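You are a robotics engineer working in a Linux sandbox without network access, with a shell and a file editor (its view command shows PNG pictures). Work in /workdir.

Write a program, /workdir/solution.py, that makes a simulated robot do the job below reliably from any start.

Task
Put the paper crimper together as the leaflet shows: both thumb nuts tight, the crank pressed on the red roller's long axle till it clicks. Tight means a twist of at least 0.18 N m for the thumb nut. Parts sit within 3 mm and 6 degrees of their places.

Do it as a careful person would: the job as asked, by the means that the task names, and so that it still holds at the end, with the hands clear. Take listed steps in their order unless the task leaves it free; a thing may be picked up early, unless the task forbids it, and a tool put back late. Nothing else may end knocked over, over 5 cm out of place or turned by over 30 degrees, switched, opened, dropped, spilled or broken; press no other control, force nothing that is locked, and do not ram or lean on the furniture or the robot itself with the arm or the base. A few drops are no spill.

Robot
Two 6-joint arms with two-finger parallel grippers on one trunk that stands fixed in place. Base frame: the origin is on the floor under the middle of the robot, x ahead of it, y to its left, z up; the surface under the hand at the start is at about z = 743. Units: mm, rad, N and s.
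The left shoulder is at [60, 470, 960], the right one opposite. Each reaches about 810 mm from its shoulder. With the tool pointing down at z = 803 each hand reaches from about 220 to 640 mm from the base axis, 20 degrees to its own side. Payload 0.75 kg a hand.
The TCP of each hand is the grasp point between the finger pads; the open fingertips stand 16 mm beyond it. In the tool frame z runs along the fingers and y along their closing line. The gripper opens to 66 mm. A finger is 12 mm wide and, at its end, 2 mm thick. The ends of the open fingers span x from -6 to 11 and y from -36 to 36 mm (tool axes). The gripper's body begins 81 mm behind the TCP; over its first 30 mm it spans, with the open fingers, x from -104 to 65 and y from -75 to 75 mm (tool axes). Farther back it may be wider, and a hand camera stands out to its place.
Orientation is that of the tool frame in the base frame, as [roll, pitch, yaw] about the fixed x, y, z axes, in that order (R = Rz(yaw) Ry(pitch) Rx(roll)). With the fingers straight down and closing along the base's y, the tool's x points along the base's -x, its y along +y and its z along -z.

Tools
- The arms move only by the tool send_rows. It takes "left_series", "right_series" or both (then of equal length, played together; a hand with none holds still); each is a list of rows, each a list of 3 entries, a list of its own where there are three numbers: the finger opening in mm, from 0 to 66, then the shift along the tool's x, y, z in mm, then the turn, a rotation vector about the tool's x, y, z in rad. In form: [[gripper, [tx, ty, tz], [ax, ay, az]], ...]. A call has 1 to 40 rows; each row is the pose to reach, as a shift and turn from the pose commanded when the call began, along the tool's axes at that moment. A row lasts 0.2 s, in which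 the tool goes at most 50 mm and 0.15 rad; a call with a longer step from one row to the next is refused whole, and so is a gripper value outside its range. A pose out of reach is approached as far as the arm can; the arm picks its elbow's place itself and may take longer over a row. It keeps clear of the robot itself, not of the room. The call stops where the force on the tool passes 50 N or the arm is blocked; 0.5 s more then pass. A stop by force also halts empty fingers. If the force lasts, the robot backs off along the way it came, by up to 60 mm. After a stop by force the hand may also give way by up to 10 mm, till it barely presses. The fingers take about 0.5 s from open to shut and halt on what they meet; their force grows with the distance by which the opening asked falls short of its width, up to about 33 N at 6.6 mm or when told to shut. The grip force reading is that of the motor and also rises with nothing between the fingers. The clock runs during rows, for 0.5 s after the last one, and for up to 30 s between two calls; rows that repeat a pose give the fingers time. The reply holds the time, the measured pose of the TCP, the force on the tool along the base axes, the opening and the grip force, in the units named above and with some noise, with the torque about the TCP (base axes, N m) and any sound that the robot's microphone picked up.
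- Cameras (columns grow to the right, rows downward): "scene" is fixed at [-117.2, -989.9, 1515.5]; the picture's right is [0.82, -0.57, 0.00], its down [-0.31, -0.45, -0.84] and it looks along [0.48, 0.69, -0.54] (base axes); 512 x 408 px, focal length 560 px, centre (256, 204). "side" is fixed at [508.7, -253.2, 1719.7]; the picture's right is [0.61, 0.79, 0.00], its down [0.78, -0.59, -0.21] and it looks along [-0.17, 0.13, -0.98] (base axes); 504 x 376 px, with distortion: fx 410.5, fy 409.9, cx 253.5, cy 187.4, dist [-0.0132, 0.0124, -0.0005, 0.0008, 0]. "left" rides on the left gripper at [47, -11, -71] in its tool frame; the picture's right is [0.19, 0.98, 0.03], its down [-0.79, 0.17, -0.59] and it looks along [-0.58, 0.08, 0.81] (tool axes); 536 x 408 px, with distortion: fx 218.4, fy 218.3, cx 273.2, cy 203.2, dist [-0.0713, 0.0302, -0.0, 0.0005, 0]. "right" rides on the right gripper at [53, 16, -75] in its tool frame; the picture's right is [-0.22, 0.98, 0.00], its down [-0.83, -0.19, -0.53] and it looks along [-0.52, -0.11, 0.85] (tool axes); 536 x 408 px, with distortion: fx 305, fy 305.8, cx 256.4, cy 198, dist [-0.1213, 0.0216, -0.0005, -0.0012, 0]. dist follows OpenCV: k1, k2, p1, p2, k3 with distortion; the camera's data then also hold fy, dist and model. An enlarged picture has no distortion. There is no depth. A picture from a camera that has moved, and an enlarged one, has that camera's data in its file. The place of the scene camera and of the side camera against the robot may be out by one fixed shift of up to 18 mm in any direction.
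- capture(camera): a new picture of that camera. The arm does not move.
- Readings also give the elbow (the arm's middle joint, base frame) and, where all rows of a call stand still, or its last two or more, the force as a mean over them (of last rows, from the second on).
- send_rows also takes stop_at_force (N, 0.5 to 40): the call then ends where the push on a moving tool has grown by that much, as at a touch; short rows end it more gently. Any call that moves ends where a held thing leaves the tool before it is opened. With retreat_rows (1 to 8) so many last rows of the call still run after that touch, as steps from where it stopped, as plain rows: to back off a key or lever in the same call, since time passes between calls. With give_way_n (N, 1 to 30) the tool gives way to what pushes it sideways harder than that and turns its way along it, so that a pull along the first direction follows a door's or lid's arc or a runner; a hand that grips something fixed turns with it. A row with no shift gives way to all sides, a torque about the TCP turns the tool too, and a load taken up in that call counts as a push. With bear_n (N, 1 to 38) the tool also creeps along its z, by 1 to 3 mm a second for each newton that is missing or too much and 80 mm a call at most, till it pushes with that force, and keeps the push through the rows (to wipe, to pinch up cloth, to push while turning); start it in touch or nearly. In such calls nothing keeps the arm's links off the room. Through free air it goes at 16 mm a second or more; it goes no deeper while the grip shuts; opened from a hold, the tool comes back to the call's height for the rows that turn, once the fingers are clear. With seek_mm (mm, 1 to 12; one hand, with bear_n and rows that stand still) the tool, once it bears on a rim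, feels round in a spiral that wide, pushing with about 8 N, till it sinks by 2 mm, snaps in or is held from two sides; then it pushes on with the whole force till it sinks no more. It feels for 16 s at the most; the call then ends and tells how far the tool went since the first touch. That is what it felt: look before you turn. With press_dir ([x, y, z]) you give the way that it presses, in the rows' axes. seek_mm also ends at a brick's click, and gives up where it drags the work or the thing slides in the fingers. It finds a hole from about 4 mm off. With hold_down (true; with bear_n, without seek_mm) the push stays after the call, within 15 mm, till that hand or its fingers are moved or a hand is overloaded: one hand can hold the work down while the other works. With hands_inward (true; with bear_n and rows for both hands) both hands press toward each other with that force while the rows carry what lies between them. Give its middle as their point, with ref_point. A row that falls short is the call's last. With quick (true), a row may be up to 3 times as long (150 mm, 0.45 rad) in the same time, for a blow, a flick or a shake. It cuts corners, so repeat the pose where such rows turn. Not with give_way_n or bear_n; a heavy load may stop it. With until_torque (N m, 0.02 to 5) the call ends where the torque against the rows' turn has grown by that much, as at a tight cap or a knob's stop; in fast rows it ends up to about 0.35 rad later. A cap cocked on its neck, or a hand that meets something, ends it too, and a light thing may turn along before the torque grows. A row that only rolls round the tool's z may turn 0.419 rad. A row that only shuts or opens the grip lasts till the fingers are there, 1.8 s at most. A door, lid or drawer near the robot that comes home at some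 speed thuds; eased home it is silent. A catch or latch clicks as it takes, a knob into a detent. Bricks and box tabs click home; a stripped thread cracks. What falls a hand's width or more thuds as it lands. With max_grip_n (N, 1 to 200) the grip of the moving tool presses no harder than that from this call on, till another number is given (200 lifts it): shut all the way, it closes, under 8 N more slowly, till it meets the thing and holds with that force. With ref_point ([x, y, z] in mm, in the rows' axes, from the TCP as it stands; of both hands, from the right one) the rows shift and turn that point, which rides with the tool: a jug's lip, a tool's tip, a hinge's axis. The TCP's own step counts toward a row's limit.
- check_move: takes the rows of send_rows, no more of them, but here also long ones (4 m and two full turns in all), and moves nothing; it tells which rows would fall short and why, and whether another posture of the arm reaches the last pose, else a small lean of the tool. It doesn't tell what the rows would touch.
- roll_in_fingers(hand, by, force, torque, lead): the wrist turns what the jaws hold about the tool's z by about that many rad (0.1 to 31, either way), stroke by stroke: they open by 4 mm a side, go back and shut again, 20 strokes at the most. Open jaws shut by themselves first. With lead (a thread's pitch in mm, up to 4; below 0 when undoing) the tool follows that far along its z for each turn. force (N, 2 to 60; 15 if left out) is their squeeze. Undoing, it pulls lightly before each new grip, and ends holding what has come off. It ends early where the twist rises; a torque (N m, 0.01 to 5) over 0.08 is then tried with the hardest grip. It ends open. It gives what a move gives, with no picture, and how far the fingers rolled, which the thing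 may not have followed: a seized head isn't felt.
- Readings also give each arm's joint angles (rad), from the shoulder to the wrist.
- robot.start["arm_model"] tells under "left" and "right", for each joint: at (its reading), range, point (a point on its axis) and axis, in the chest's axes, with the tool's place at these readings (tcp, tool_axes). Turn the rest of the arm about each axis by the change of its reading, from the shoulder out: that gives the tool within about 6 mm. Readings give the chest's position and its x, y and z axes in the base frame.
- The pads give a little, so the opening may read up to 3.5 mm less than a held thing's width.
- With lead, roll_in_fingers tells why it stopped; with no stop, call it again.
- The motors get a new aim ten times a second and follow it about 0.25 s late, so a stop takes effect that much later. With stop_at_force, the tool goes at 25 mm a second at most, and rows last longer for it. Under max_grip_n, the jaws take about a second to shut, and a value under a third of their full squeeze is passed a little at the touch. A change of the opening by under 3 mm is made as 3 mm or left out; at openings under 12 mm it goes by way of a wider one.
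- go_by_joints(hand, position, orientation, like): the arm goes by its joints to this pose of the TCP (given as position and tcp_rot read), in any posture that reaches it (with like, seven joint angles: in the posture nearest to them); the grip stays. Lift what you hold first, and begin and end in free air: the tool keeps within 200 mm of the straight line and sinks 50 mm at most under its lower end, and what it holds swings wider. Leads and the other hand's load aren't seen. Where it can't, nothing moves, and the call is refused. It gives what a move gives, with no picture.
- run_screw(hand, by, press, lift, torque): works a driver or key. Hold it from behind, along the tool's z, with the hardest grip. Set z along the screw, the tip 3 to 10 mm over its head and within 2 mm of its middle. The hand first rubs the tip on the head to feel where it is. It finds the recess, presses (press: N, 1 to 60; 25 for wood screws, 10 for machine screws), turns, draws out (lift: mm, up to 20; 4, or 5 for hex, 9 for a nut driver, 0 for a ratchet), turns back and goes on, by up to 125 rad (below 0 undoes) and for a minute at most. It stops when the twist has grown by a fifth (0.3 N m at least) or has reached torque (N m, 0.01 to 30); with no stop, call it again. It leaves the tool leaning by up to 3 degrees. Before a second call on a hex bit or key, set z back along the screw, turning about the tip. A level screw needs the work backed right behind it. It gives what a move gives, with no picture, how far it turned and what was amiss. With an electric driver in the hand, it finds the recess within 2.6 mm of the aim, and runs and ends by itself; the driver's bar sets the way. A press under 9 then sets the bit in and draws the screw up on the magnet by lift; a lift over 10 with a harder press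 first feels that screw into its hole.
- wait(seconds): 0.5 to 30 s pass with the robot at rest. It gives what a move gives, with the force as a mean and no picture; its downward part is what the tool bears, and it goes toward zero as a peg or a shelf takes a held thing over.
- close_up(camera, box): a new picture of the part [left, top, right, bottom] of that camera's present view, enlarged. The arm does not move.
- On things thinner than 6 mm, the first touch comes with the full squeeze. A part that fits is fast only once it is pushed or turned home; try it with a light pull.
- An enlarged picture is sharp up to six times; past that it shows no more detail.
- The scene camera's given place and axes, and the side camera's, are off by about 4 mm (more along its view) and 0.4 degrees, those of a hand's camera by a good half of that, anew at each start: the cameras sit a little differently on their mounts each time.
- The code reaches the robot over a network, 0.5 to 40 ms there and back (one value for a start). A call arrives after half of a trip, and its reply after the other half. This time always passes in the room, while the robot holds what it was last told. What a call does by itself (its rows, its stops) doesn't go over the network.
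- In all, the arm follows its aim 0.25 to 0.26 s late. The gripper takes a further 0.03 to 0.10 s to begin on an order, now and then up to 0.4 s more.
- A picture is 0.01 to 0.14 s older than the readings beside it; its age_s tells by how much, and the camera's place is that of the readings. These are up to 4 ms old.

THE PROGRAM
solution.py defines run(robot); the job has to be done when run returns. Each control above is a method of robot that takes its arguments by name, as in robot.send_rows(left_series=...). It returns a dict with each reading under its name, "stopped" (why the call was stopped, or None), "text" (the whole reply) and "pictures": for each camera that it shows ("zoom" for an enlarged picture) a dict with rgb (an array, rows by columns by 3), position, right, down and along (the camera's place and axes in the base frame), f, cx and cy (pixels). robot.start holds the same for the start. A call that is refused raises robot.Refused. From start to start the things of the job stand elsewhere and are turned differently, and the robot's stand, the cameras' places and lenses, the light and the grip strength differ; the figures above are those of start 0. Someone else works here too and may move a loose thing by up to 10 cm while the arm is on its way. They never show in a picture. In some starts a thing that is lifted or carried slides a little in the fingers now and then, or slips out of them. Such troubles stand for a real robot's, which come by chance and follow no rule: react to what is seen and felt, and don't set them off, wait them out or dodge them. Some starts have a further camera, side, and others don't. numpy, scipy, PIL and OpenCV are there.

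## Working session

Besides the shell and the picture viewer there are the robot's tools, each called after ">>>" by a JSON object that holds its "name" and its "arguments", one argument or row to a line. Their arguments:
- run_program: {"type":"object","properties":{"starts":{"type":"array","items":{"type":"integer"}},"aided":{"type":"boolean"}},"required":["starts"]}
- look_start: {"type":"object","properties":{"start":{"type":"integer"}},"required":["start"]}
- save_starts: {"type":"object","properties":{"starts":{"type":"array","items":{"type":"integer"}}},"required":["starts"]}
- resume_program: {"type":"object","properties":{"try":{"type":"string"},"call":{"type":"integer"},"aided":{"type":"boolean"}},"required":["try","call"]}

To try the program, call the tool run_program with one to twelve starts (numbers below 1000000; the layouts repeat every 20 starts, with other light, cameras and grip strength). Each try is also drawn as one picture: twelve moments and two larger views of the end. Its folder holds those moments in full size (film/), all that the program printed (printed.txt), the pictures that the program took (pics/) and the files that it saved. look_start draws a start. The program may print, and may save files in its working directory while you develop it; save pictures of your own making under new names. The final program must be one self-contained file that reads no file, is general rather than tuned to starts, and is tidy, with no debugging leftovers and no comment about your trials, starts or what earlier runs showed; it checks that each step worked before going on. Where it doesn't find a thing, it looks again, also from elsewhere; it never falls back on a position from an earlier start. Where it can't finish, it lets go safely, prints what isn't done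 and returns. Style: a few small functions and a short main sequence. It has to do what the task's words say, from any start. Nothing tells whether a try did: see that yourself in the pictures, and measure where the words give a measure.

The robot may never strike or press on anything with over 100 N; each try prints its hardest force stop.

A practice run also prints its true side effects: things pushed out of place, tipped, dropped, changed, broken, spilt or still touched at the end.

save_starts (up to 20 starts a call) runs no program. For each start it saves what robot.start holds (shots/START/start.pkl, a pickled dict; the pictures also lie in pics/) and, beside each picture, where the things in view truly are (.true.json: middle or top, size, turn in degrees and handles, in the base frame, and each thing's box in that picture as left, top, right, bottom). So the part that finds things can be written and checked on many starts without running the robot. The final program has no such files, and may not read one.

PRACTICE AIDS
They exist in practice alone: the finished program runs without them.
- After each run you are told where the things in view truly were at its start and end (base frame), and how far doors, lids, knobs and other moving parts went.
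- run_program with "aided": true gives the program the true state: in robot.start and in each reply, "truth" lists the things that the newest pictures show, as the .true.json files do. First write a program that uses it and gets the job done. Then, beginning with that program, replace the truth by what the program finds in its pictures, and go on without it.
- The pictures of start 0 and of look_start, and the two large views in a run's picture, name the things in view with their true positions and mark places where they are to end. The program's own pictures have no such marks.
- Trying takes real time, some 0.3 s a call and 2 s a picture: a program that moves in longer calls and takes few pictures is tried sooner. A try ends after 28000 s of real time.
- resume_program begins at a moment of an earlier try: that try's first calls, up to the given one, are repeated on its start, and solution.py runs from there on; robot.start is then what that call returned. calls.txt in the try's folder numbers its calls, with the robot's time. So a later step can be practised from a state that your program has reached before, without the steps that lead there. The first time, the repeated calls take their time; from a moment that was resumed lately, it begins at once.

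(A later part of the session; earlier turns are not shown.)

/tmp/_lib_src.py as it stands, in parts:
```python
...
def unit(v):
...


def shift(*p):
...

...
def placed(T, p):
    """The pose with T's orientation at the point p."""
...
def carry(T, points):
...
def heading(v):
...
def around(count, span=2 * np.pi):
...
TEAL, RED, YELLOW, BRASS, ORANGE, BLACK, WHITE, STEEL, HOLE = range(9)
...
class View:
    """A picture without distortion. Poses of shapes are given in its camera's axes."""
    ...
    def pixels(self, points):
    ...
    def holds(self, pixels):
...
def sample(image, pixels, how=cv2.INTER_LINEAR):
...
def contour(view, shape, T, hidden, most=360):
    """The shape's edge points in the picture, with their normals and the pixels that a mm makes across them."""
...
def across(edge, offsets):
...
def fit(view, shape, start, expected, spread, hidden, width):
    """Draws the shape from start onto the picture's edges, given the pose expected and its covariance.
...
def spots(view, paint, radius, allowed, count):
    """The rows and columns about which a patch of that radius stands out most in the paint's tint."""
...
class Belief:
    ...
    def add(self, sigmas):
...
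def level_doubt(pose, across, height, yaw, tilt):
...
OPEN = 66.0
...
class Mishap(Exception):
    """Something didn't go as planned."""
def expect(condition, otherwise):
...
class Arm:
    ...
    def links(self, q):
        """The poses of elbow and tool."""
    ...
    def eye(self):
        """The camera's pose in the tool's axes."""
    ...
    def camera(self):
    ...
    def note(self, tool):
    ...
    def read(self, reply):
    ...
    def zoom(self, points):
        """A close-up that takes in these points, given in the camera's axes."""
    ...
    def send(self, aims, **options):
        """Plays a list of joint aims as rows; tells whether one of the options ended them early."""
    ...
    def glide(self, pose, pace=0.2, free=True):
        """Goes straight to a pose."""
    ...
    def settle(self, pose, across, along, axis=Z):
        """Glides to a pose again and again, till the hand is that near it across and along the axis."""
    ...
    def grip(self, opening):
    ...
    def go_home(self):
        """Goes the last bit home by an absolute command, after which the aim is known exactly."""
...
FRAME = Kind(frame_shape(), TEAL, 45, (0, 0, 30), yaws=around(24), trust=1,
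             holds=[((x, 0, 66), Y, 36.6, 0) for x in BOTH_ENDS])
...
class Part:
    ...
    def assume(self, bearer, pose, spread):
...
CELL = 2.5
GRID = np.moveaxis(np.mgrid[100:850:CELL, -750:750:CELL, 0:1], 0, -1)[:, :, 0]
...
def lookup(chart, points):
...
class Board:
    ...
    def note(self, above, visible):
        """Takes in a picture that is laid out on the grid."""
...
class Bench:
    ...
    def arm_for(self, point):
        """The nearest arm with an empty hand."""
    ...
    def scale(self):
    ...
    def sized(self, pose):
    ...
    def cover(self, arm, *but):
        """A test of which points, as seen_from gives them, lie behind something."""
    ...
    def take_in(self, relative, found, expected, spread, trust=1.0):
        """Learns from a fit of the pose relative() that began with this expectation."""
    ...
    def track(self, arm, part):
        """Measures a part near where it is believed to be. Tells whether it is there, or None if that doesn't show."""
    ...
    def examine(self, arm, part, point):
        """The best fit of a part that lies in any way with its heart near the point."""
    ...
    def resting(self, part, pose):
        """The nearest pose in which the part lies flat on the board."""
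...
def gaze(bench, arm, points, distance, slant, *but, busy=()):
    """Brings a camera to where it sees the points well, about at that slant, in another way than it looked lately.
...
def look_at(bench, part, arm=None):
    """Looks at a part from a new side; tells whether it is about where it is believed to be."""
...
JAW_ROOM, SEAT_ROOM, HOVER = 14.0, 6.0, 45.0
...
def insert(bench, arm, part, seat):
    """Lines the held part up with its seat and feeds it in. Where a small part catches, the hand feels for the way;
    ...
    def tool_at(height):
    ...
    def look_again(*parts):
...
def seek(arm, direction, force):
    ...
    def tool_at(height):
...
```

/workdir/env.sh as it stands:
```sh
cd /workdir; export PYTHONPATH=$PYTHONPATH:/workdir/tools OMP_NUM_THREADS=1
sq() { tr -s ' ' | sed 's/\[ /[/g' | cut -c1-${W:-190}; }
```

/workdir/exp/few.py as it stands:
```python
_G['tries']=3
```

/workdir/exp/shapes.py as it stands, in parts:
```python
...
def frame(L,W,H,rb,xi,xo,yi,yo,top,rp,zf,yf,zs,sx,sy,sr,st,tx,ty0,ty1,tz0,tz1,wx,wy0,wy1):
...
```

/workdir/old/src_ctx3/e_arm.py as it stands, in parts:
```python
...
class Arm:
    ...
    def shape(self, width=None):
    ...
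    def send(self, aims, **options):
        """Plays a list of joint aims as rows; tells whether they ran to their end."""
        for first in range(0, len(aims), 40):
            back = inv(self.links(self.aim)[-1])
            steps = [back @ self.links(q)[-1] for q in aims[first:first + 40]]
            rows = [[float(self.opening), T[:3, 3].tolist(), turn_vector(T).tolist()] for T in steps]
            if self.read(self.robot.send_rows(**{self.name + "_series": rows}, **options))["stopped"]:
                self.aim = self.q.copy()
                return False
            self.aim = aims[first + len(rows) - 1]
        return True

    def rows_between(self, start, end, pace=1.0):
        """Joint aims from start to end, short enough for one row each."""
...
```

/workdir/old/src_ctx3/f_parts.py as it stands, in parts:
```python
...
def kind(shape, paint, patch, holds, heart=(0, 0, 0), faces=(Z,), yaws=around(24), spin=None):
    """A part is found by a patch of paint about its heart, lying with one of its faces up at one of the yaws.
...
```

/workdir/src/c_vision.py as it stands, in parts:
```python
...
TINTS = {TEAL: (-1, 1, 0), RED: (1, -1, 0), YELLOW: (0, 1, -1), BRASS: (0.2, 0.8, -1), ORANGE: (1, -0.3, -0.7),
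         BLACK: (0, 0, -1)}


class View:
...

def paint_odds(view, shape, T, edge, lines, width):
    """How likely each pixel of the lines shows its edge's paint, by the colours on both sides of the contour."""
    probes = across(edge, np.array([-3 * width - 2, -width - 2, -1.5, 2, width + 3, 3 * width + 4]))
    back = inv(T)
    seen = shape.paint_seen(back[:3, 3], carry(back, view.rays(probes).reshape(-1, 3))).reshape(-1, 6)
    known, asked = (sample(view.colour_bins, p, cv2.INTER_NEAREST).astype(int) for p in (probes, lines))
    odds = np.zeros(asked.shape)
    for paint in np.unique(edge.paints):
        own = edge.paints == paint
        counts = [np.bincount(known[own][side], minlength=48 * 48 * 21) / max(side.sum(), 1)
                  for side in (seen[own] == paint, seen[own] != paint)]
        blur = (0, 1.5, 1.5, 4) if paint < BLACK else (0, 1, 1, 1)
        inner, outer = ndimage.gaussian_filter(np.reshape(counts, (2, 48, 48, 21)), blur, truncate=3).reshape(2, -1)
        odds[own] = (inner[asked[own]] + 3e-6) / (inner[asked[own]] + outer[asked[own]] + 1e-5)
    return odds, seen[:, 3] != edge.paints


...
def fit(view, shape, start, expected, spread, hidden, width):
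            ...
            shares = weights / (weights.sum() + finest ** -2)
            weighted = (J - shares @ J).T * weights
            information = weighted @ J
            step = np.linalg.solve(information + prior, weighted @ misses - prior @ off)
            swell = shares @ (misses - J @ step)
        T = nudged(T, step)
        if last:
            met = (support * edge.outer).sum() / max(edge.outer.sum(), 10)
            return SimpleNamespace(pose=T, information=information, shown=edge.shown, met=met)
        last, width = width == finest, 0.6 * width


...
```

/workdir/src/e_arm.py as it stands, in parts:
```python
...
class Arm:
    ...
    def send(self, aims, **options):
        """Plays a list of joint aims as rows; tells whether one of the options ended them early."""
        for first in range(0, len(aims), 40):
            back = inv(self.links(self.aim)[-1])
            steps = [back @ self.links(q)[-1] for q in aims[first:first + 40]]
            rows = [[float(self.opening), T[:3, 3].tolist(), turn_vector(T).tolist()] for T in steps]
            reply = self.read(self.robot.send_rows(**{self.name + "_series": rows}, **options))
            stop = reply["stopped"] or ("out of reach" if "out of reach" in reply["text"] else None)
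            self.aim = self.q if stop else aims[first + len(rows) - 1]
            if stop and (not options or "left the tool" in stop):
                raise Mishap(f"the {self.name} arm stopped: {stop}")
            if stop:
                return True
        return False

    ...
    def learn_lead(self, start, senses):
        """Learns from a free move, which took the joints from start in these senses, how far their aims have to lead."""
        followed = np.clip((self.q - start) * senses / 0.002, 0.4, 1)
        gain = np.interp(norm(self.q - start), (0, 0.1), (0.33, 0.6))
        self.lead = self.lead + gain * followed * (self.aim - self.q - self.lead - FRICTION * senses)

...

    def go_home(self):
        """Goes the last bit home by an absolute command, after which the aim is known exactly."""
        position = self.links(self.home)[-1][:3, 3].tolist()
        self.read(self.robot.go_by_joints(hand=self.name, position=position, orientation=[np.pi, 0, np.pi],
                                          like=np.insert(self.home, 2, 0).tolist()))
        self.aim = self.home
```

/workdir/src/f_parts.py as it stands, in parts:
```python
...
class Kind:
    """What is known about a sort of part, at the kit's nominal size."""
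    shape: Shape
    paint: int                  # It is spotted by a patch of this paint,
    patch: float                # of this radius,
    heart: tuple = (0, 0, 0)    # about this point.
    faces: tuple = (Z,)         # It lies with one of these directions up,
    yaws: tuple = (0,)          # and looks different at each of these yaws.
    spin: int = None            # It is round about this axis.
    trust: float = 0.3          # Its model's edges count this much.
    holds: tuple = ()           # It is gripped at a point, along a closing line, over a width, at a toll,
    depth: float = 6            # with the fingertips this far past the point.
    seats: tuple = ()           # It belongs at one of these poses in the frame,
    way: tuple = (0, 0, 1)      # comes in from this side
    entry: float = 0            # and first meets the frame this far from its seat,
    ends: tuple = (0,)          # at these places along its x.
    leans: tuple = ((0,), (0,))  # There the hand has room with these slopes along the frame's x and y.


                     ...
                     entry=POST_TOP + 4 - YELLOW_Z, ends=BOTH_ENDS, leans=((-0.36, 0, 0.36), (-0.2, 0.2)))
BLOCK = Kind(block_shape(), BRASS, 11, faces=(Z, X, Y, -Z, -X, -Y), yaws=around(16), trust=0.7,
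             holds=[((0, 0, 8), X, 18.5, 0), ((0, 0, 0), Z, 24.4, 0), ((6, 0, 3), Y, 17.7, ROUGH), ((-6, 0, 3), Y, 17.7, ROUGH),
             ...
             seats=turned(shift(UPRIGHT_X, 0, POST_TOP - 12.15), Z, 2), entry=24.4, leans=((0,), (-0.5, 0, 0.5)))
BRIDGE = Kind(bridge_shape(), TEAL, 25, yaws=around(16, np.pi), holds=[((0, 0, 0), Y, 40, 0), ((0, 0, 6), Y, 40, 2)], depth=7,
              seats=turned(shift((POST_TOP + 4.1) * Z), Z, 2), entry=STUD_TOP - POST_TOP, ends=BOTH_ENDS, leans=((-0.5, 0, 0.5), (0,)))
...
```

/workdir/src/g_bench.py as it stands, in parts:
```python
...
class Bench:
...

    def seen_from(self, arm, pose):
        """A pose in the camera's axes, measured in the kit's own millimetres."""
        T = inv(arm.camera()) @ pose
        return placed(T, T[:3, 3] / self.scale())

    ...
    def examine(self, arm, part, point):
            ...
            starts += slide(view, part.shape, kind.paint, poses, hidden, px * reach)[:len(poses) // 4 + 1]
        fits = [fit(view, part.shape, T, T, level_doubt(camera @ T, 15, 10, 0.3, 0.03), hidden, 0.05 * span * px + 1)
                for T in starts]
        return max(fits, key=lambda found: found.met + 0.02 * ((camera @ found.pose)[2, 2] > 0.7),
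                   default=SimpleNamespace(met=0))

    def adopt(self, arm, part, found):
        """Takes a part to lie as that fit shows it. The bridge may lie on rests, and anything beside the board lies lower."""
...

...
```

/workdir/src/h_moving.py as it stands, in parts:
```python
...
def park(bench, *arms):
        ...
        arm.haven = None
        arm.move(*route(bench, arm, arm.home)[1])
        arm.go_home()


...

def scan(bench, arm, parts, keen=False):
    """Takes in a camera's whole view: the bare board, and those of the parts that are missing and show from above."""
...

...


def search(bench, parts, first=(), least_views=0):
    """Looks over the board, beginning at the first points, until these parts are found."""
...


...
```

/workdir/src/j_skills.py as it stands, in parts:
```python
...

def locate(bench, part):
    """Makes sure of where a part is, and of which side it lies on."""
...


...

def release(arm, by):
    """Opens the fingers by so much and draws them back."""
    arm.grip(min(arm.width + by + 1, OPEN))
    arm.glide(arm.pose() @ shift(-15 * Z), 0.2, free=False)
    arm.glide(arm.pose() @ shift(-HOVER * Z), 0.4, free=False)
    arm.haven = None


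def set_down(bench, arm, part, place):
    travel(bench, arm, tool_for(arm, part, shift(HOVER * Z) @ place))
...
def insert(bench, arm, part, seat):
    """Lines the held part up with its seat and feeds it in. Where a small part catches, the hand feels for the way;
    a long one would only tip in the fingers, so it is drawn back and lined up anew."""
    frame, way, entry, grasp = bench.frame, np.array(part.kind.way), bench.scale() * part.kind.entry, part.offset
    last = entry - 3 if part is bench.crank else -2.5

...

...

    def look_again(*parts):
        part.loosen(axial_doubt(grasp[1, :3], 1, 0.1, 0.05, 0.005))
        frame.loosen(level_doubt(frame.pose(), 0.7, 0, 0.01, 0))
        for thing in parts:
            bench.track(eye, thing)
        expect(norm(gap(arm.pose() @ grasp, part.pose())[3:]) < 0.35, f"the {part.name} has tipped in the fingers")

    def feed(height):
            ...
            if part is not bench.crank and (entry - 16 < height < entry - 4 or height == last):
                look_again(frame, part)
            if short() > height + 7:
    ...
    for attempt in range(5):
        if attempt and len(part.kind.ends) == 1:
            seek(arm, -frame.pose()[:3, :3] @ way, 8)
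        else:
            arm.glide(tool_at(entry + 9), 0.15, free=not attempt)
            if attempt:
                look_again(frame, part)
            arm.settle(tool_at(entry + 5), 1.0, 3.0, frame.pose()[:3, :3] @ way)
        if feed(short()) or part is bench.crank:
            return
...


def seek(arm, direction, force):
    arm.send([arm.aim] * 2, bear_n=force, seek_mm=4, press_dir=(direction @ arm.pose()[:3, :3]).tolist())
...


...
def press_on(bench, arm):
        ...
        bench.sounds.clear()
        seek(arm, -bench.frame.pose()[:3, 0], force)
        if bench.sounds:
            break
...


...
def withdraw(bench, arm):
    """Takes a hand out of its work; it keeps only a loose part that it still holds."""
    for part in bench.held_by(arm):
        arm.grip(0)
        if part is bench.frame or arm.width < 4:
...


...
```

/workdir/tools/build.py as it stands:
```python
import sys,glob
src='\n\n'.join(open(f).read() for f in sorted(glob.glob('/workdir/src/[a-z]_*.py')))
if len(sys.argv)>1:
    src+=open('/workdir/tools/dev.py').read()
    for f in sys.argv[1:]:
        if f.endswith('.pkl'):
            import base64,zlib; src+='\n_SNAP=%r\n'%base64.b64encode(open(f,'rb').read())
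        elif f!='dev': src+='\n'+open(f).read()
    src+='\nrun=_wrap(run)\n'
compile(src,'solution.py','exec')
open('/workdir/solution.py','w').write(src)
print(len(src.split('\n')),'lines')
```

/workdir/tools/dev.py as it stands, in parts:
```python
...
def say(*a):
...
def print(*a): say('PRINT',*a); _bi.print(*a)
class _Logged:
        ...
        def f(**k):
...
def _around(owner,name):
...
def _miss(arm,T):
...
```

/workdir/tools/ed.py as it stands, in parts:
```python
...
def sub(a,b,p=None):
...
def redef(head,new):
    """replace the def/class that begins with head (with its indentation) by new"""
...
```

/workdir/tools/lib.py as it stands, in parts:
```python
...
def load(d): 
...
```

```bash
. /workdir/env.sh; python - <<'E'
from ed import *
# colour gate
sub('''         BLACK: (0, 0, -1)}
''','''         BLACK: (0, 0, -1)}
HUES = {TEAL: 3.1, RED: -0.1, YELLOW: -1.45, BRASS: -1.1, ORANGE: -0.8}
''')
sub('''def paint_odds(''','''def has_paint(view, edge, paint):
    """Tells whether the picture shows about that paint just inside the contour."""
    logs = sample(view.logs, across(edge, np.array([-5.0])))[edge.paints == paint, 0]
    colour = np.median(logs[:, ::2] - logs[:, 1:2], axis=0) if len(logs) else np.zeros(2)
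    return norm(colour) < 0.2 if paint == BLACK else np.cos(heading(colour) - HUES[paint]) > 0.8


def paint_odds(''')
sub("return SimpleNamespace(pose=T, information=information, shown=edge.shown, met=met)","return SimpleNamespace(pose=T, information=information, shown=edge.shown, met=met, edge=edge)")
sub('''        fits = [fit(view, part.shape, T, T, level_doubt(camera @ T, 15, 10, 0.3, 0.03), hidden, 0.05 * span * px + 1)
                for T in starts]
''','''        tilt = 0.25 if self.aloft(part, point) else 0.03
        fits = [fit(view, part.shape, T, T, level_doubt(camera @ T, 15, 10, 0.3, tilt), hidden, 0.05 * span * px + 1)
                for T in starts]
        fits = [found for found in fits if found.met and has_paint(view, found.edge, kind.paint)]
''')
redef("    def adopt(",'''
    def aloft(self, part, points):
        """At which of these points the part would lie on the frame."""
        within = (abs(carry(inv(self.sized(self.frame.pose())), points)) < FRAME.shape.corners.max(0) + 3)[..., :2].all(-1)
        return within & (self.frame.found and part is not self.frame)

    def adopt(self, arm, part, found):
        """Takes a part to lie as that fit shows it. The bridge may lie on rests; what is beside the board lies lower."""
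        pose = arm.camera() @ placed(found.pose, found.pose[:3, 3] * self.scale())
        if self.aloft(part, pose[:3, 3]):
            height, tilt = 20, 0.2
        else:
            flat = part is self.frame or part is not self.bridge and lookup(self.board.inside, pose[:3, 3]) > 15
            pose, (height, tilt) = self.resting(part, pose), (0.3, 0.003) if flat else (6, 0.04)
        part.assume(self.board, pose, level_doubt(pose, 50, height, 0.5, tilt))
        self.take_in(lambda: self.seen_from(arm, part.pose()), found, found.pose, np.eye(6), 0.2 * part.kind.trust)
''')
sub('''    trust: float = 0.3          # Its model's edges count this much.
''','''    trust: float = 0.3          # Its model's edges count this much,
    proof: float = 0.56         # and to know it, this share of them has to be met.
''')
sub("yaws=around(16), trust=0.7,","yaws=around(16), trust=0.7, proof=0.64,")
sub("yaws=around(16, np.pi), holds=[((0, 0, 0), Y, 40, 0), ((0, 0, 6), Y, 40, 2)], depth=7,","yaws=around(16, np.pi), proof=0.64,\n              holds=[((0, 0, 0), Y, 40, 0), ((0, 0, 6), Y, 40, 2)], depth=7,")
redef("def scan(",'''
def scan(bench, arm, parts, heights, keen, spurned):
    """Takes in a camera's whole view: the bare board, and the parts that are missing. Higher up, they lie on the frame."""
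    view = arm.zoom(np.array([[-9, -9, 1], [9, 9, 1]]))

    def visible(among):
        found = among & view.holds(view.pixels(seen)) & (unit(arm.camera()[:3, 3] - points)[..., 2] > 0.72)
        found[found] = ~bench.cover(arm)(seen[found])
        return found
    for height in heights:
        points = carry(bench.board.pose(), GRID + height * Z)
        seen = carry(inv(bench.sized(arm.camera())), points)
        above = View({"rgb": sample(view.rgb, view.pixels(seen)) - 15, "f": 1, "cx": 0, "cy": 0})
        if height == heights[0]:
            bench.board.note(above, visible(True))
        zone = bench.board.inside > (-150 if keen else -50) if height == heights[0] else bench.aloft(None, points)
        zone &= np.all([norm((points - point)[..., :2], axis=-1) > 20 for point in spurned], axis=0)
        tried = set()
        for part in [part for part in parts if not part.found]:
            allowed = ndimage.binary_erosion(visible(zone), iterations=2)
            for cell in spots(above, part.kind.paint, part.kind.patch / CELL, allowed, 3) if allowed.any() else ():
                if not part.found and (part.kind, cell) not in tried:
                    tried.add((part.kind, cell))
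                    found = bench.examine(arm, part, points[cell])
                    if found.met > part.kind.proof - 0.06 * keen and found.shown > 0.65 - 0.2 * keen:
                        bench.adopt(arm, part, found)
''')
redef("def search(",'''
def search(bench, parts, first=(), least_views=0, heights=(6,), spurned=()):
    """Looks over the board, beginning at the first points, until these parts are found, but not at the spurned points."""
    lookouts = [(x, side * y) for side in (1, -1) for x, y in ((330, 330), (500, 300), (500, 80), (330, 80))]
    for k, point in enumerate([*first, *lookouts * 3]):
        if k >= least_views and all(part.found for part in parts):
            return
        target = carry(bench.board.pose(), np.r_[point[:2], 0])
        arm = bench.arm_for(target)
        gaze(bench, arm, target + 40 * np.array([X, -X, Y, -Y]), 340, 0.2)
        scan(bench, arm, parts, heights, k >= len(first) + len(lookouts), spurned)
    raise Mishap("not found: " + ", ".join(part.name for part in parts if not part.found))
''')
redef("def locate(",'''
def confirm(bench, part):
    """Tells whether a part is about where it is believed to be, and makes sure of which side it lies on."""
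    sure = len(part.kind.faces) == 1 or part.bearer is not bench.board
    for _ in range(3):
        arm = bench.arm_for(part.pose()[:3, 3])
        if look_at(bench, part, arm) and sure:
            return True
        if part.bearer is bench.board:
            found = bench.examine(arm, part, bench.heart(part))
            sure = found.met > 0.5
            if sure:
                bench.adopt(arm, part, found)
    return False


def locate(bench, part):
    """Finds a part: where it was, else near there, else anywhere on the board or the frame."""
    missed_at = []
    while not (part.found and confirm(bench, part)):
        expect(len(missed_at) < 4, f"the {part.name} can't be made out")
        missed_at.append(bench.heart(part))
        part.found = False
        search(bench, [part], missed_at[:1] * 2, heights=(6, 123, 72, 18), spurned=missed_at[1:])
''')
sub('''    def seen_from(self''','''    def heart(self, part):
        return carry(self.sized(part.pose()), np.array(part.kind.heart))

    def seen_from(self''')
# anchoring
redef("    def go_home(",'''
    def anchor(self, q):
        """Gives an absolute command close by. After it the aim is known again, which stops and pressing shift."""
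        self.aim = self.q
        tool = self.links(q + self.lead)[-1]
        angles = [np.arctan2(tool[2, 1], tool[2, 2]), -np.arcsin(tool[2, 0]), heading(tool[:3, 0])]
        with suppress(self.robot.Refused):
            self.read(self.robot.go_by_joints(hand=self.name, position=tool[:3, 3].tolist(),
                                              orientation=np.array(angles).tolist(), like=np.insert(q, 2, 0).tolist()))
            self.aim = q + self.lead
''')
sub("arm.go_home()","arm.anchor(arm.home)")
sub('''            self.aim = self.q if stop else aims[first + len(rows) - 1]
''','''            self.aim = aims[first + len(rows) - 1]
            if stop or "seek_mm" in options:
                self.anchor(self.q)
''')
sub('''        followed = np.clip((self.q - start) * senses / 0.002, 0.4, 1)
''','')
sub("gain * followed * (","gain * (")
redef("def seek(","")
sub("        seek(arm, -bench.frame.pose()[:3, 0], force)\n","        direction = -bench.frame.pose()[:3, 0] @ arm.pose()[:3, :3]\n        arm.send([arm.aim] * 2, bear_n=force, seek_mm=4, press_dir=direction.tolist())\n")
sub('''        if attempt and len(part.kind.ends) == 1:
            seek(arm, -frame.pose()[:3, :3] @ way, 8)
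        else:
            arm.glide(tool_at(entry + 9), 0.15, free=not attempt)
            if attempt:
                look_again(frame, part)
            arm.settle(tool_at(entry + 5), 1.0, 3.0, frame.pose()[:3, :3] @ way)
''','''        arm.glide(tool_at(entry + 9), 0.15, free=not attempt)
        if attempt:
            look_again()
        arm.settle(tool_at(entry + 5), 1.0, 3.0, frame.pose()[:3, :3] @ way)
''')
sub('''    """Lines the held part up with its seat and feeds it in. Where a small part catches, the hand feels for the way;
    a long one would only tip in the fingers, so it is drawn back and lined up anew."""''','''    """Lines the held part up with its seat and feeds it in. Where it catches, it is drawn back and lined up anew."""''')
sub("look_again(frame, part)","look_again()")
sub("def look_again(*parts):","def look_again():")
sub("        for thing in parts:\n            bench.track(eye, thing)\n","        bench.track(eye, frame)\n        bench.track(eye, part)\n")
sub("last = entry - 3 if part is bench.crank else -2.5","last = entry - 3 if part is bench.crank else -2.0")
redef("def release(",'''
def release(arm, by):
    """Opens the fingers by so much and draws them back."""
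    pose = arm.pose()
    arm.grip(min(arm.width + by + 1, OPEN))
    for back, pace in ((3, 0.1), (16, 0.2), (HOVER + 15, 0.4)):
        arm.glide(pose @ shift(-back * Z), pace, free=back > 10)
    arm.haven = None
''')
sub('''it still holds."""
''','''it still holds."""
    arm.anchor(arm.q)
''')
E
cat >> tools/dev.py <<'E'
@_around(Arm,'anchor')
def _(f,s,q):
    A=s.pose(); f(s,q)
    if q is not s.home: say('  anchor',_miss(s,A),'REFUSED'*bool(norm(s.aim-q-s.lead)>1e-9),np.round(s.force))
E
python tools/build.py exp/few.py
```

```text
1764 lines
```

>>> {"name": "run_program", "arguments": {
  "starts": [121,124,125,126,130,131],
  "aided": true
}}

```text
start 121: the program ran to its end; ended at 641 s after 461 calls; force stops 0; side effects: none; picture: runs/021_start121/film.png
truly, at the start (base frame, mm): crimper frame middle [373.0, 34.0, 803.0], turned -165.0 degrees; red fluted roller middle [344.0, 256.0, 754.0], turned -106.0 degrees; yellow fluted roller middle [425.0, 278.0, 754.0], turned 8.0 degrees; bearing block middle [578.0, 14.0, 751.0], turned -130.0 degrees; bearing block middle [356.0, 147.0, 751.0], turned -97.0 degrees; top bridge middle [600.0, -127.0, 751.0], turned 128.0 degrees; thumb nut middle [490.0, -141.0, 746.0], turned -146.0 degrees; thumb nut middle [632.0, -76.0, 746.0], turned 44.0 degrees; hand crank middle [525.0, 273.0, 748.0], turned -54.0 degrees; purple project board middle [460.0, 57.0, 739.0], turned -81.0 degrees; blue cloth middle [657.0, -811.0, 732.0], its own corners [[428.0, -644.0, 732.0], [490.0, -1039.0, 732.0], [885.0, -977.0, 732.0], [823.0, -582.0, 732.0]], 100% lying open
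truly, at the end (base frame, mm): crimper frame middle [399.0, -151.0, 803.0], turned 119.0 degrees; red fluted roller middle [394.0, -143.0, 790.0], turned 29.0 degrees; yellow fluted roller middle [399.0, -151.0, 818.0], turned 29.0 degrees; bearing block middle [368.0, -97.0, 833.0], turned -61.0 degrees; bearing block middle [429.0, -204.0, 833.0], turned -61.0 degrees; top bridge middle [601.0, -127.0, 751.0], turned 128.0 degrees; thumb nut middle [491.0, -141.0, 746.0], turned -146.0 degrees; thumb nut middle [633.0, -76.0, 746.0], turned 44.0 degrees; hand crank middle [525.0, 273.0, 748.0], turned -54.0 degrees
Trouble: no hand can take the part to its seat
Trouble: no hand can take the part to its seat
Trouble: no hand can take the part to its seat
Not fitted: bridge, first nut, second nut, crank

start 124: the program ran to its end; ended at 1268 s after 820 calls; force stops 0; side effects: none; picture: runs/021_start124/film.png
truly, at the start (base frame, mm): crimper frame middle [424.0, 5.0, 805.0], turned -133.0 degrees; red fluted roller middle [356.0, 230.0, 755.0], turned 7.0 degrees; yellow fluted roller middle [442.0, 241.0, 755.0], turned 0.0 degrees; bearing block middle [461.0, -88.0, 753.0], turned 12.0 degrees; bearing block middle [561.0, -2.0, 753.0], turned 61.0 degrees; top bridge middle [544.0, -208.0, 752.0], turned -89.0 degrees; thumb nut middle [445.0, -293.0, 747.0], turned -79.0 degrees; thumb nut middle [406.0, -294.0, 747.0], turned -144.0 degrees; hand crank middle [555.0, 225.0, 749.0], turned 24.0 degrees; purple project board middle [445.0, 11.0, 740.0], turned -89.0 degrees
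truly, at the end (base frame, mm): crimper frame middle [380.0, -28.0, 805.0], turned 136.0 degrees; red fluted roller middle [374.0, -22.0, 792.0], turned 46.0 degrees; yellow fluted roller middle [380.0, -28.0, 821.0], turned 46.0 degrees; bearing block middle [426.0, -72.0, 836.0], turned -44.0 degrees; bearing block middle [335.0, 16.0, 836.0], turned -44.0 degrees; top bridge middle [381.0, -28.0, 853.0], turned -44.0 degrees; thumb nut middle [327.0, 8.0, 864.0], turned 175.0 degrees; thumb nut middle [434.0, -63.0, 864.0], turned -59.0 degrees; hand crank middle [299.0, 28.0, 787.0], turned -134.0 degrees
Trouble: the first nut isn't where it was
Trouble: the left arm stopped: stopped in row 1 (left hand): the held thing left the tool; the commanded pose is now the measured one

start 125: the program ran to its end; ended at 1332 s after 826 calls; force stops 0; side effects: none; picture: runs/021_start125/film.png
truly, at the start (base frame, mm): crimper frame middle [449.0, -101.0, 811.0], turned 59.0 degrees; red fluted roller middle [456.0, 128.0, 761.0], turned -8.0 degrees; yellow fluted roller middle [541.0, 116.0, 761.0], turned 36.0 degrees; bearing block middle [333.0, 27.0, 748.0], turned -156.0 degrees; bearing block middle [453.0, -399.0, 759.0], turned -36.0 degrees; top bridge middle [526.0, -337.0, 759.0], turned -104.0 degrees; thumb nut middle [326.0, -360.0, 754.0], turned -70.0 degrees; thumb nut middle [465.0, -337.0, 754.0], turned 172.0 degrees; hand crank middle [626.0, 106.0, 756.0], turned 92.0 degrees; purple project board middle [487.0, -104.0, 747.0], turned -104.0 degrees; crimper leaflet middle [757.0, -224.0, 871.0], turned -102.0 degrees
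truly, at the end (base frame, mm): crimper frame middle [425.0, -59.0, 811.0], turned 100.0 degrees; red fluted roller middle [424.0, -51.0, 798.0], turned 10.0 degrees; yellow fluted roller middle [425.0, -60.0, 826.0], turned -170.0 degrees; bearing block middle [436.0, -120.0, 842.0], turned -80.0 degrees; bearing block middle [414.0, 2.0, 842.0], turned -80.0 degrees; top bridge middle [425.0, -59.0, 858.0], turned -80.0 degrees; thumb nut middle [402.0, 0.0, 868.0], turned 178.0 degrees; thumb nut middle [447.0, -118.0, 868.0], turned 139.0 degrees; hand crank middle [410.0, 35.0, 782.0], turned 10.0 degrees
Trouble: the left arm stopped: stopped in row 4 (left hand): the held thing left the tool; the commanded pose is now the measured one
Trouble: the crank isn't where it was
Trouble: the crank isn't in its seat
Not fitted: crank

start 126: the program ran to its end; ended at 1878 s after 1119 calls; force stops 0; side effects: none; picture: runs/021_start126/film.png
truly, at the start (base frame, mm): crimper frame middle [433.0, -115.0, 823.0], turned 126.0 degrees; red fluted roller middle [355.0, 117.0, 773.0], turned -3.0 degrees; yellow fluted roller middle [442.0, 113.0, 773.0], turned -10.0 degrees; bearing block middle [271.0, -367.0, 770.0], turned 85.0 degrees; bearing block middle [381.0, -338.0, 770.0], turned 148.0 degrees; top bridge middle [484.0, -325.0, 770.0], turned 96.0 degrees; thumb nut middle [240.0, -267.0, 765.0], turned -179.0 degrees; thumb nut middle [232.0, -343.0, 765.0], turned 53.0 degrees; hand crank middle [518.0, 84.0, 767.0], turned 90.0 degrees; purple project board middle [406.0, -114.0, 758.0], turned -99.0 degrees; crimper leaflet middle [737.0, -120.0, 882.0], turned -93.0 degrees
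truly, at the end (base frame, mm): crimper frame middle [323.0, -87.0, 823.0], turned 104.0 degrees; red fluted roller middle [321.0, -78.0, 810.0], turned 14.0 degrees; yellow fluted roller middle [323.0, -87.0, 839.0], turned -166.0 degrees; bearing block middle [308.0, -26.0, 854.0], turned 104.0 degrees; bearing block middle [339.0, -148.0, 854.0], turned 104.0 degrees; top bridge middle [323.0, -87.0, 871.0], turned 104.0 degrees; thumb nut middle [350.0, -146.0, 881.0], turned 162.0 degrees; thumb nut middle [297.0, -29.0, 881.0], turned -30.0 degrees; hand crank middle [299.0, 7.0, 794.0], turned -163.0 degrees
Trouble: the crank isn't in its seat
Trouble: not found: crank
Trouble: not found: crank
Not fitted: crank

start 130: the program ran to its end; ended at 1901 s after 1117 calls; force stops 0; side effects: none; picture: runs/021_start130/film.png
truly, at the start (base frame, mm): crimper frame middle [532.0, -105.0, 805.0], turned -34.0 degrees; red fluted roller middle [433.0, 169.0, 755.0], turned -1.0 degrees; yellow fluted roller middle [520.0, 167.0, 755.0], turned -7.0 degrees; bearing block middle [482.0, -375.0, 753.0], turned 144.0 degrees; bearing block middle [370.0, -83.0, 753.0], turned -168.0 degrees; top bridge middle [539.0, -284.0, 749.0], turned 16.0 degrees; thumb nut middle [571.0, -29.0, 747.0], turned -48.0 degrees; thumb nut middle [320.0, -367.0, 747.0], turned 112.0 degrees; hand crank middle [628.0, 154.0, 749.0], turned -134.0 degrees; purple project board middle [490.0, -62.0, 740.0], turned -97.0 degrees
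truly, at the end (base frame, mm): crimper frame middle [435.0, -29.0, 805.0], turned 109.0 degrees; red fluted roller middle [432.0, -20.0, 793.0], turned 19.0 degrees; yellow fluted roller middle [435.0, -29.0, 821.0], turned -161.0 degrees; bearing block middle [415.0, 31.0, 837.0], turned 109.0 degrees; bearing block middle [456.0, -89.0, 837.0], turned -71.0 degrees; top bridge middle [436.0, -28.0, 854.0], turned -71.0 degrees; thumb nut middle [404.0, 27.0, 864.0], turned 4.0 degrees; thumb nut middle [467.0, -85.0, 864.0], turned 75.0 degrees; hand crank middle [399.0, 62.0, 777.0], turned -161.0 degrees
Trouble: the left arm stopped: stopped in row 4 (left hand): the held thing left the tool; the commanded pose is now the measured one
Trouble: the left arm stopped: out of reach
Trouble: no hand can take the part to its seat
Trouble: no hand can take the part to its seat
Trouble: the crank isn't in its seat
Trouble: not found: crank
Trouble: not found: crank
Not fitted: crank

start 131: the program ran to its end; ended at 1975 s after 1123 calls; force stops 2, the hardest at 50 N; side effects: none; picture: runs/021_start131/film.png
truly, at the start (base frame, mm): crimper frame middle [541.0, -9.0, 805.0], turned -64.0 degrees; red fluted roller middle [329.0, 211.0, 754.0], turned 13.0 degrees; yellow fluted roller middle [413.0, 235.0, 754.0], turned 10.0 degrees; bearing block middle [440.0, -4.0, 752.0], turned 174.0 degrees; bearing block middle [645.0, -230.0, 752.0], turned -69.0 degrees; top bridge middle [584.0, -214.0, 749.0], turned 51.0 degrees; thumb nut middle [299.0, 55.0, 747.0], turned -62.0 degrees; thumb nut middle [363.0, -229.0, 747.0], turned 89.0 degrees; hand crank middle [499.0, 268.0, 748.0], turned 148.0 degrees; purple project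 board middle [452.0, 6.0, 739.0], turned -80.0 degrees
truly, at the end (base frame, mm): crimper frame middle [511.0, -157.0, 805.0], turned 116.0 degrees; red fluted roller middle [516.0, -165.0, 792.0], turned 26.0 degrees; yellow fluted roller middle [511.0, -157.0, 821.0], turned -155.0 degrees; bearing block middle [539.0, -214.0, 836.0], turned 116.0 degrees; bearing block middle [483.0, -99.0, 836.0], turned -64.0 degrees; top bridge middle [511.0, -157.0, 853.0], turned 116.0 degrees; thumb nut middle [473.0, -104.0, 864.0], turned -166.0 degrees; thumb nut middle [549.0, -209.0, 864.0], turned 135.0 degrees; hand crank middle [346.0, 331.0, 748.0], turned 61.0 degrees
Trouble: the left arm stopped: stopped in row 2 (left hand): the held thing left the tool; the commanded pose is now the measured one
Trouble: the left arm stopped: out of reach
Trouble: the first block isn't where it was
Trouble: the left arm stopped: out of reach
Trouble: the crank hasn't clicked
Trouble: the crank hasn't clicked
Trouble: the crank hasn't clicked
Not fitted: crank
```

```bash
. /workdir/env.sh; for s in 124 125 126 130 131; do echo == $s; tools/lg 21 $s | grep -B5 -E "PRINT Trouble: the (left|right) arm stopped: st" | cut -c1-75 | tr '\n' ';'; echo; done; tools/lg 21 126 | grep -A44 "PLAN crank" | cut -c1-120 | tail -36
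```

```text
== 124
[522] roll -1.7 0.16;[523] roll -1.62 -0.06;[524] roll -1.58 0.24;[525] TEXT stopped in row 1 (left hand): the held thing left the tool*;[526] anchor [-0.2 0.6 1.1 0.2 0.1 0.1] [-4. 7. -1.];[526] PRINT Trouble: the left arm stopped: stopped in row 1 (left hand): th;
== 125
[684] glide [0.7 0. -0.1 -0.1 -0. 0.1] [2. -1. 3.];[685] glide [-0.5 0.2 -0.3 -0.1 -0. 0.2] [2. -0. 1.];[686] grip 15.8;[687] TEXT stopped in row 4 (left hand): the held thing left the tool*;[688] anchor [0.2 0.4 0.1 -0. -0. -0.1] [-3. 1. -1.];[688] PRINT Trouble: the left arm stopped: stopped in row 4 (left hand): th;
== 126

== 130
[173] glide [-0.7 0.2 0.2 0.2 -0.2 -0.1] [-7. 4. 2.];[174] glide [0.9 -0.1 0.1 0.2 -0.3 -0.1] [-7. 4. 3.];[175] grip 27.8;[176] TEXT stopped in row 4 (left hand): the held thing left the tool*;[177] anchor [1. -1.3 5.6 -0.4 -0.8 0.] [-5. 3. 2.];[177] PRINT Trouble: the left arm stopped: stopped in row 4 (left hand): th;
== 131
[132] glide [11.1 9.2 -0. -0.2 -0.7 3.] [10. -8. -5.];[133] glide [5.4 1.5 1.4 -0.9 -0.3 2.3] [8. -6. -2.];[134] glide [-2.6 -2.1 1.7 0.2 0.4 -1.8] [-1. 7. -0.];[135] TEXT stopped in row 2 (left hand): the held thing left the tool*;[136] anchor [-5.6 -6.2 8.9 -1. -0.4 -0.5] [-4. 5. 0.];[136] PRINT Trouble: the left arm stopped: stopped in row 2 (left hand): th;
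[710] saw crank met 0.63 shown 0.20 chi 3 off [-0. -0.7 1.7 -1. 2.6 0.7]
[711] saw frame met 0.82 shown 0.21 chi 10 off [0.2 0.3 2. 0.3 0.1 -0.1]
[713] saw frame met 0.65 shown 0.45 chi 4 off [0.3 0.6 0.7 -0.1 -0. -0.3]
[714] glide [0. 0.7 -0.7 0.2 -0.2 -0.2] [-4. 6. 1.]
[715] glide [-0. 1.1 -0.3 0.1 -0.1 -0.2] [-4. 5. 1.]
[716] saw crank met 0.68 shown 0.79 chi 1 off [-0.2 0.1 -0. 0.2 0.4 -0.8]
[720] saw frame met 0.82 shown 0.33 chi 3 off [-0.6 -0.3 0. 0.1 0.1 -0.2]
[721] glide [1.2 -0.3 -2.2 -0.5 0.5 0.1] [1. 0. 3.]
[722] glide [1.7 -0.4 3.5 0.1 -0.1 -0.] [-1. -6. 17.]
[724] saw frame met 0.68 shown 0.27 chi 6 off [-0.3 -0.9 -0.6 -0.3 0. 0.2]
[725] saw crank met 0.79 shown 0.17 chi 1 off [-0.6 -0.9 2.9 -1.2 -0.4 -0.1]
[726] glide [-0.3 -0.1 0.7 0.1 0. 0.1] [-2. 5. 2.]
[727] glide [0.3 0.6 -0.6 -0. -0. 0.1] [-4. 5. 1.]
[728] glide [-0.1 -0. -0. -0.1 0.1 0.1] [-4. 6. 1.]
[729] glide [-0.4 2.9 -0.6 0.3 0.3 0.] [-6. 13. 4.]
[730] TEXT the left tool went since the first touch: [5.8, -14.8, 0.6]|heard: snap|stopped in row 2 (left hand): it sank
[730] anchor [0. 0. 0. 0. 0. 0.] REFUSED [-3. 4. -0.]
[732] glide [0.4 -1. 1.1 -0. -0.3 -0.6] [4. -6. -5.]
[733] glide [2.1 -3.8 7. -0.5 -0.6 -0.2] [5. -9. -3.]
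[734] glide [1.7 -2.2 5.2 -0.5 -0.4 0.2] [5. -6. -3.]
[735] anchor [1. 0.8 0.9 0.3 -0.2 -0.4] [-1. -1. -1.]
[736] grip 0.0
[737] glide [0.4 -0.3 -0.5 -0. -0.1 -0.3] [0. 2. -4.]
[743] MISSED False crank by right ['0.36/1.00', '0.33/1.00', '0.29/0.71']
[745] MISSED False crank by right ['0.18/1.00', '0.24/1.00', '0.10/0.98']
[747] MISSED False crank by right ['0.25/1.00', '0.09/0.68', '0.22/0.54']
[749] MISSED False crank by right ['0.15/0.64', '0.17/0.74', '0.12/0.50']
[749] SITS crank False let go at [0.4 -2.5 0.6 0.2 -1.3 -0.6] seen [0.4 -2.5 0.6 0.2 -1.3 -0.6]
[749] PRINT Trouble: the crank isn't in its seat
[750] anchor [0.4 -0.3 -1.5 0.1 0.2 -0.] [-1. -0. 2.]
[752] anchor [-0.5 0.2 0.2 0.1 -0.1 -0.] [0. 2. 0.]
[754] glide [0.4 -0.6 -2. -0.4 0.2 0.] [-2. -5. -4.]
[758] saw frame met 0.68 shown 0.53 chi 5 off [2.2 -2.1 -0.6 -0.1 -0.4 0.1]
[760] MISSED False crank by right ['0.31/0.95', '0.31/0.95', '0.28/0.90']
[762] MISSED False crank by right ['0.29/1.00', '0.27/1.00', '0.08/0.94']
[764] MISSED False crank by right ['0.20/0.91', '0.15/0.88', '0.16/0.45']
```

```bash
. /workdir/env.sh; tools/ev 21 131 | cut -c1-150 | head -48; tools/lg 21 131 0 175 | grep -E "frame" | cut -c1-100
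```

```text
[91] SLIDE [541 -7] -64 to [362 -38] 120 20
[109] SLID [537 12] -90
[111] SLIDE [539 11] -86 to [362 -38] 120 27
[135] TEXT  2 (left hand): the held thing left the tool*
[136] PRINT Trouble: the left arm stopped:  2 (left hand): the held thing left the tool; the commanded pose is now the measured one
[142] TEXT left hand out of reach, approached as far as the arm can: row 16 (row 16: joint 4 at its end (1 is at the shoulder); short by 18.0 mm and 0
[143] PRINT Trouble: the left arm stopped: out of reach
[151] MISSED False frame by left ['0.05/0.98', '0.05/0.97', '0.05/0.94']
[154] SLIDE [465 92] -8 to [362 -38] 120 13
[181] SLID [361 -40] 120
[189] PLAN red roller left [325.2 221.6 756.3] lean [-1.7 9.8] [9.9 22.8] seat [360 -38]
[240] PLAN yellow roller left [412.1 236.7 754.9] lean [-1.7 9.8] [9.9 -0] seat [360 -39]
[289] PLAN first block left [439.3 -2.9 751.7] lean [2.1 19.4] [0 19.5] seat [330 17]
[295] MISSED False first block by left ['0.04/1.00', '0.14/1.00', '0.08/0.96']
[295] PRINT Trouble: the first block isn't where it was
[296] TEXT stopped (left hand): the arm was blocked (hand on something outside)*
[301] TEXT left hand out of reach, approached as far as the arm can: row 15 (row 15: joint 6 at its end (1 is at the shoulder); short by 15.0 mm and 0
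[302] PRINT Trouble: the left arm stopped: out of reach
[310] MISSED False frame by right ['0.05/0.75', '0.05/0.75', '0.06/0.78']
[313] MISSED False frame by right ['0.03/0.72', '0.03/0.73', '0.03/0.73']
[316] MISSED False frame by right ['0.04/0.90', '0.03/0.89', '0.04/0.84']
[328] MISSED False first block by right ['0.07/0.55', '0.06/0.55', '0.29/0.65']
[331] MISSED False first block by right ['0.11/0.48', '0.12/0.48', '0.06/0.49']
[334] MISSED False first block by right ['0.08/0.46', '0.10/0.23', '0.06/0.51']
[352] PLAN first block left [487.3 108.3 748.3] up [0 1 -0] lean [17.5 40] [0 36.6] seat [419 -37]
[394] SLIDE [427 26] 82 to [388 -38] 120 5
[415] SLID [390 -36] 121
[424] PLAN second block right [645.6 -227.9 751.1] lean [-18.3 -6.2] [0 19.5] seat [357 19]
[472] PLAN bridge right [584.7 -212.1 749] up [-0.1 -0.1 1] lean [-6.8 -3.2] [-9.9 -0] seat [390 -35]
[524] PLAN first nut left [296.7 54.6 746.7] lean [-9.3 -0.1] [9.9 -0] seat [348 13]
[648] PLAN second nut right [363.4 -228 746.7] lean [0 0] [0 0] seat [434 -83]
[807] PLAN crank left [504.6 249.2 748.2] lean [10.4 16.5] [19.5 -13.9] seat [353 41]
[838] TEXT : [2.1, -2.4, -0.3]
[839] TEXT : [5.9, -3.8, 3.5]
[840] TEXT : [16.9, -16.0, 5.0]| 2 (left hand): it sank and bears again, or is held from two sides*
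[841] TEXT : [7.2, -6.0, 4.1]| 2 (left hand): it sank and bears again, or is held from two sides*
[841] PRINT Trouble: the crank hasn't clicked
[852] MISSED False frame by right ['0.08/0.60', '0.06/0.65', '0.10/0.66']
[872] PLAN crank left [337.3 325.1 748.3] lean [16.8 -9.8] [19.5 -13.9] seat [380 8]
[903] TEXT : [22.7, -6.9, -2.1]| 2 (left hand): it sank and bears again, or is held from two sides*
[904] TEXT : [25.1, -5.7, -0.5]| 2 (left hand): it sank and bears again, or is held from two sides*
[905] TEXT : [16.5, -2.3, -3.1]| 2 (left hand): the force on the tool passed its limit at 50 N (the readings are from aft
[906] TEXT left hand out of reach, approached as far as the arm can: row 2 (row 2: joint 2 at its end (1 is at the shoulder); short by 0.0 mm and 0.0 
[906] PRINT Trouble: the crank hasn't clicked
[917] MISSED False frame by right ['0.05/0.34', '0.05/0.35', '0.08/0.40']
[920] MISSED False frame by right ['0.02/0.36', '0.02/0.34', '0.02/0.34']
[923] MISSED False frame by right ['0.04/0.55', '0.06/0.65', '0.07/0.69']
[1000] PLAN crank left [324.6 327.4 747.9] lean [16.9 -9.8] [19.5 13.9] seat [468 -22]
[9] examine frame [498. 22. 756.] 0.77 0.64
[16] examine frame [522. 38. 756.] 0.81 0.96
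[16] saw frame met 0.81 shown 0.96 chi 0 off [0. 0. -8.1 -0.6 -0.6 0.]
[20] saw frame met 0.79 shown 0.81 chi 1 off [14. -1.5 -9.2 -0.4 -2. -0.1]
[22] saw frame met 0.82 shown 0.87 chi 1 off [-1. -0.3 0. 0.2 -0.1 -0.]
[24] saw frame met 0.78 shown 1.00 chi 3 off [3.8 -1.4 0.2 0.1 -0.3 -0.1]
[28] saw frame met 0.66 shown 0.96 chi 1 off [1.3 -1.5 -0. -0.4 0.3 -0.1]
[30] saw frame met 0.85 shown 1.00 chi 1 off [0.1 0.6 0.1 -0.1 0.1 0.1]
[32] saw frame met 0.79 shown 1.00 chi 1 off [1.2 -0.6 0.1 0. -0.1 -0.3]
[95] saw frame met 0.75 shown 0.96 chi 2 off [0.6 -0.1 -0.2 -0. -0.2 -0.1]
[97] saw frame met 0.74 shown 0.86 chi 2 off [0.4 -0.3 -0.1 -0.1 -0.1 -0.]
[111] saw frame met 0.79 shown 0.97 chi 2 off [1.3 3.9 -0.1 -0.1 -0. 3.4]
[113] saw frame met 0.70 shown 0.96 chi 4 off [-0.2 0.4 -0.9 -0.1 -0. -0.]
[115] saw frame met 0.73 shown 0.89 chi 2 off [0.2 -0. 0.3 0. -0.1 0.]
[151] MISSED False frame by left ['0.05/0.98', '0.05/0.97', '0.05/0.94']
[152] examine frame [423. 82. 770.] 0.76 1.00
[152] saw frame met 0.76 shown 1.00 chi 0 off [0. -0. 0.3 -0.1 0. 0.]
[154] saw frame met 0.77 shown 0.96 chi 1 off [0.1 0.2 0.3 -0.1 0. -0.]
[156] saw frame met 0.76 shown 1.00 chi 1 off [0.3 -0.2 0.2 -0.1 -0.1 0.]
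[158] saw frame met 0.80 shown 0.89 chi 1 off [0.1 -0. -0.1 -0. 0. 0.1]
```

```bash
. /workdir/env.sh; cat > exp/t25.py <<'E'
from lib import *
n=0
for d in sorted(glob.glob('runs/021_*')):
    D=load(d); L=D['log']; last=D['start']
    for k,e in enumerate(L):
        r=e['reply']
        if e['call']=='go_by_joints':
            a=e['args']['hand']; q0,q1=np.array(last[a+'_joint angles']),np.array(r[a+'_joint angles']); n+=1
            if abs(q1-q0).max()>0.15: print(d[-3:],k+1,a,q0,q1,np.array(e['args']['like']),r['time_s']-last['time_s'],r['stopped'])
        if 'left_joint angles' in r: last=r
print(n)
E
python exp/t25.py; for s in 121 124 125 126 130 131; do tools/lg 21 $s | grep -c "REFUSED"; done | tr '\n' ' '; grep -h "go_by_joints" runs/021_start126/calls.txt | grep -i refus | head -2 | cut -c1-400
```

```text
130 177 left [ 0.46  0.82  0.    1.19  0.37  1.1  -1.43] [ 0.46  0.8   0.    1.2  -2.77 -1.09  1.71] [-0.46  1.01  0.    0.99 -0.37  1.1   1.43] 4.199999999999989 None
130 185 left [ 0.01 -0.3   0.    1.87 -3.06 -1.56  2.97] [ 0.01 -0.32  0.    1.87  0.08  1.56 -0.16] [-0.01 -0.11  0.    1.67 -0.08  1.56  0.17] 5.2999999999999545 None
131 136 left [ 1.04  0.73  0.    1.31 -0.37  1.12  1.73] [ 1.05  0.72  0.    1.31  2.77 -1.12 -1.41] [-1.04  0.93  0.    1.11  0.37  1.12 -1.73] 4.299999999999983 None
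131 143 left [ 0.21 -0.58  0.    1.84  3.06 -1.53 -2.84] [ 0.21 -0.6   0.    1.84 -0.07  1.53  0.3 ] [-0.21 -0.38  0.    1.64  0.08  1.53 -0.3 ] 5.300000000000011 None
131 296 left [0.78 0.92 0.   1.03 0.34 1.   2.1 ] [ 0.92  0.86  0.    1.01 -2.73 -0.96 -1.  ] [-0.78  1.11  0.    0.84 -0.33  1.   -2.1 ] 4.699999999999989 stopped (left hand): the arm was blocked (hand on something outside); the commanded pose is now the measured one
131 302 left [ 0.08 -0.44  0.    2.04 -2.98 -1.5  -3.05] [ 0.07 -0.45  0.    2.05  0.17  1.49  0.08] [-0.08 -0.25  0.    1.85 -0.16  1.5  -0.09] 4.899999999999977 None
340
0 2 1 1 0 15 
```

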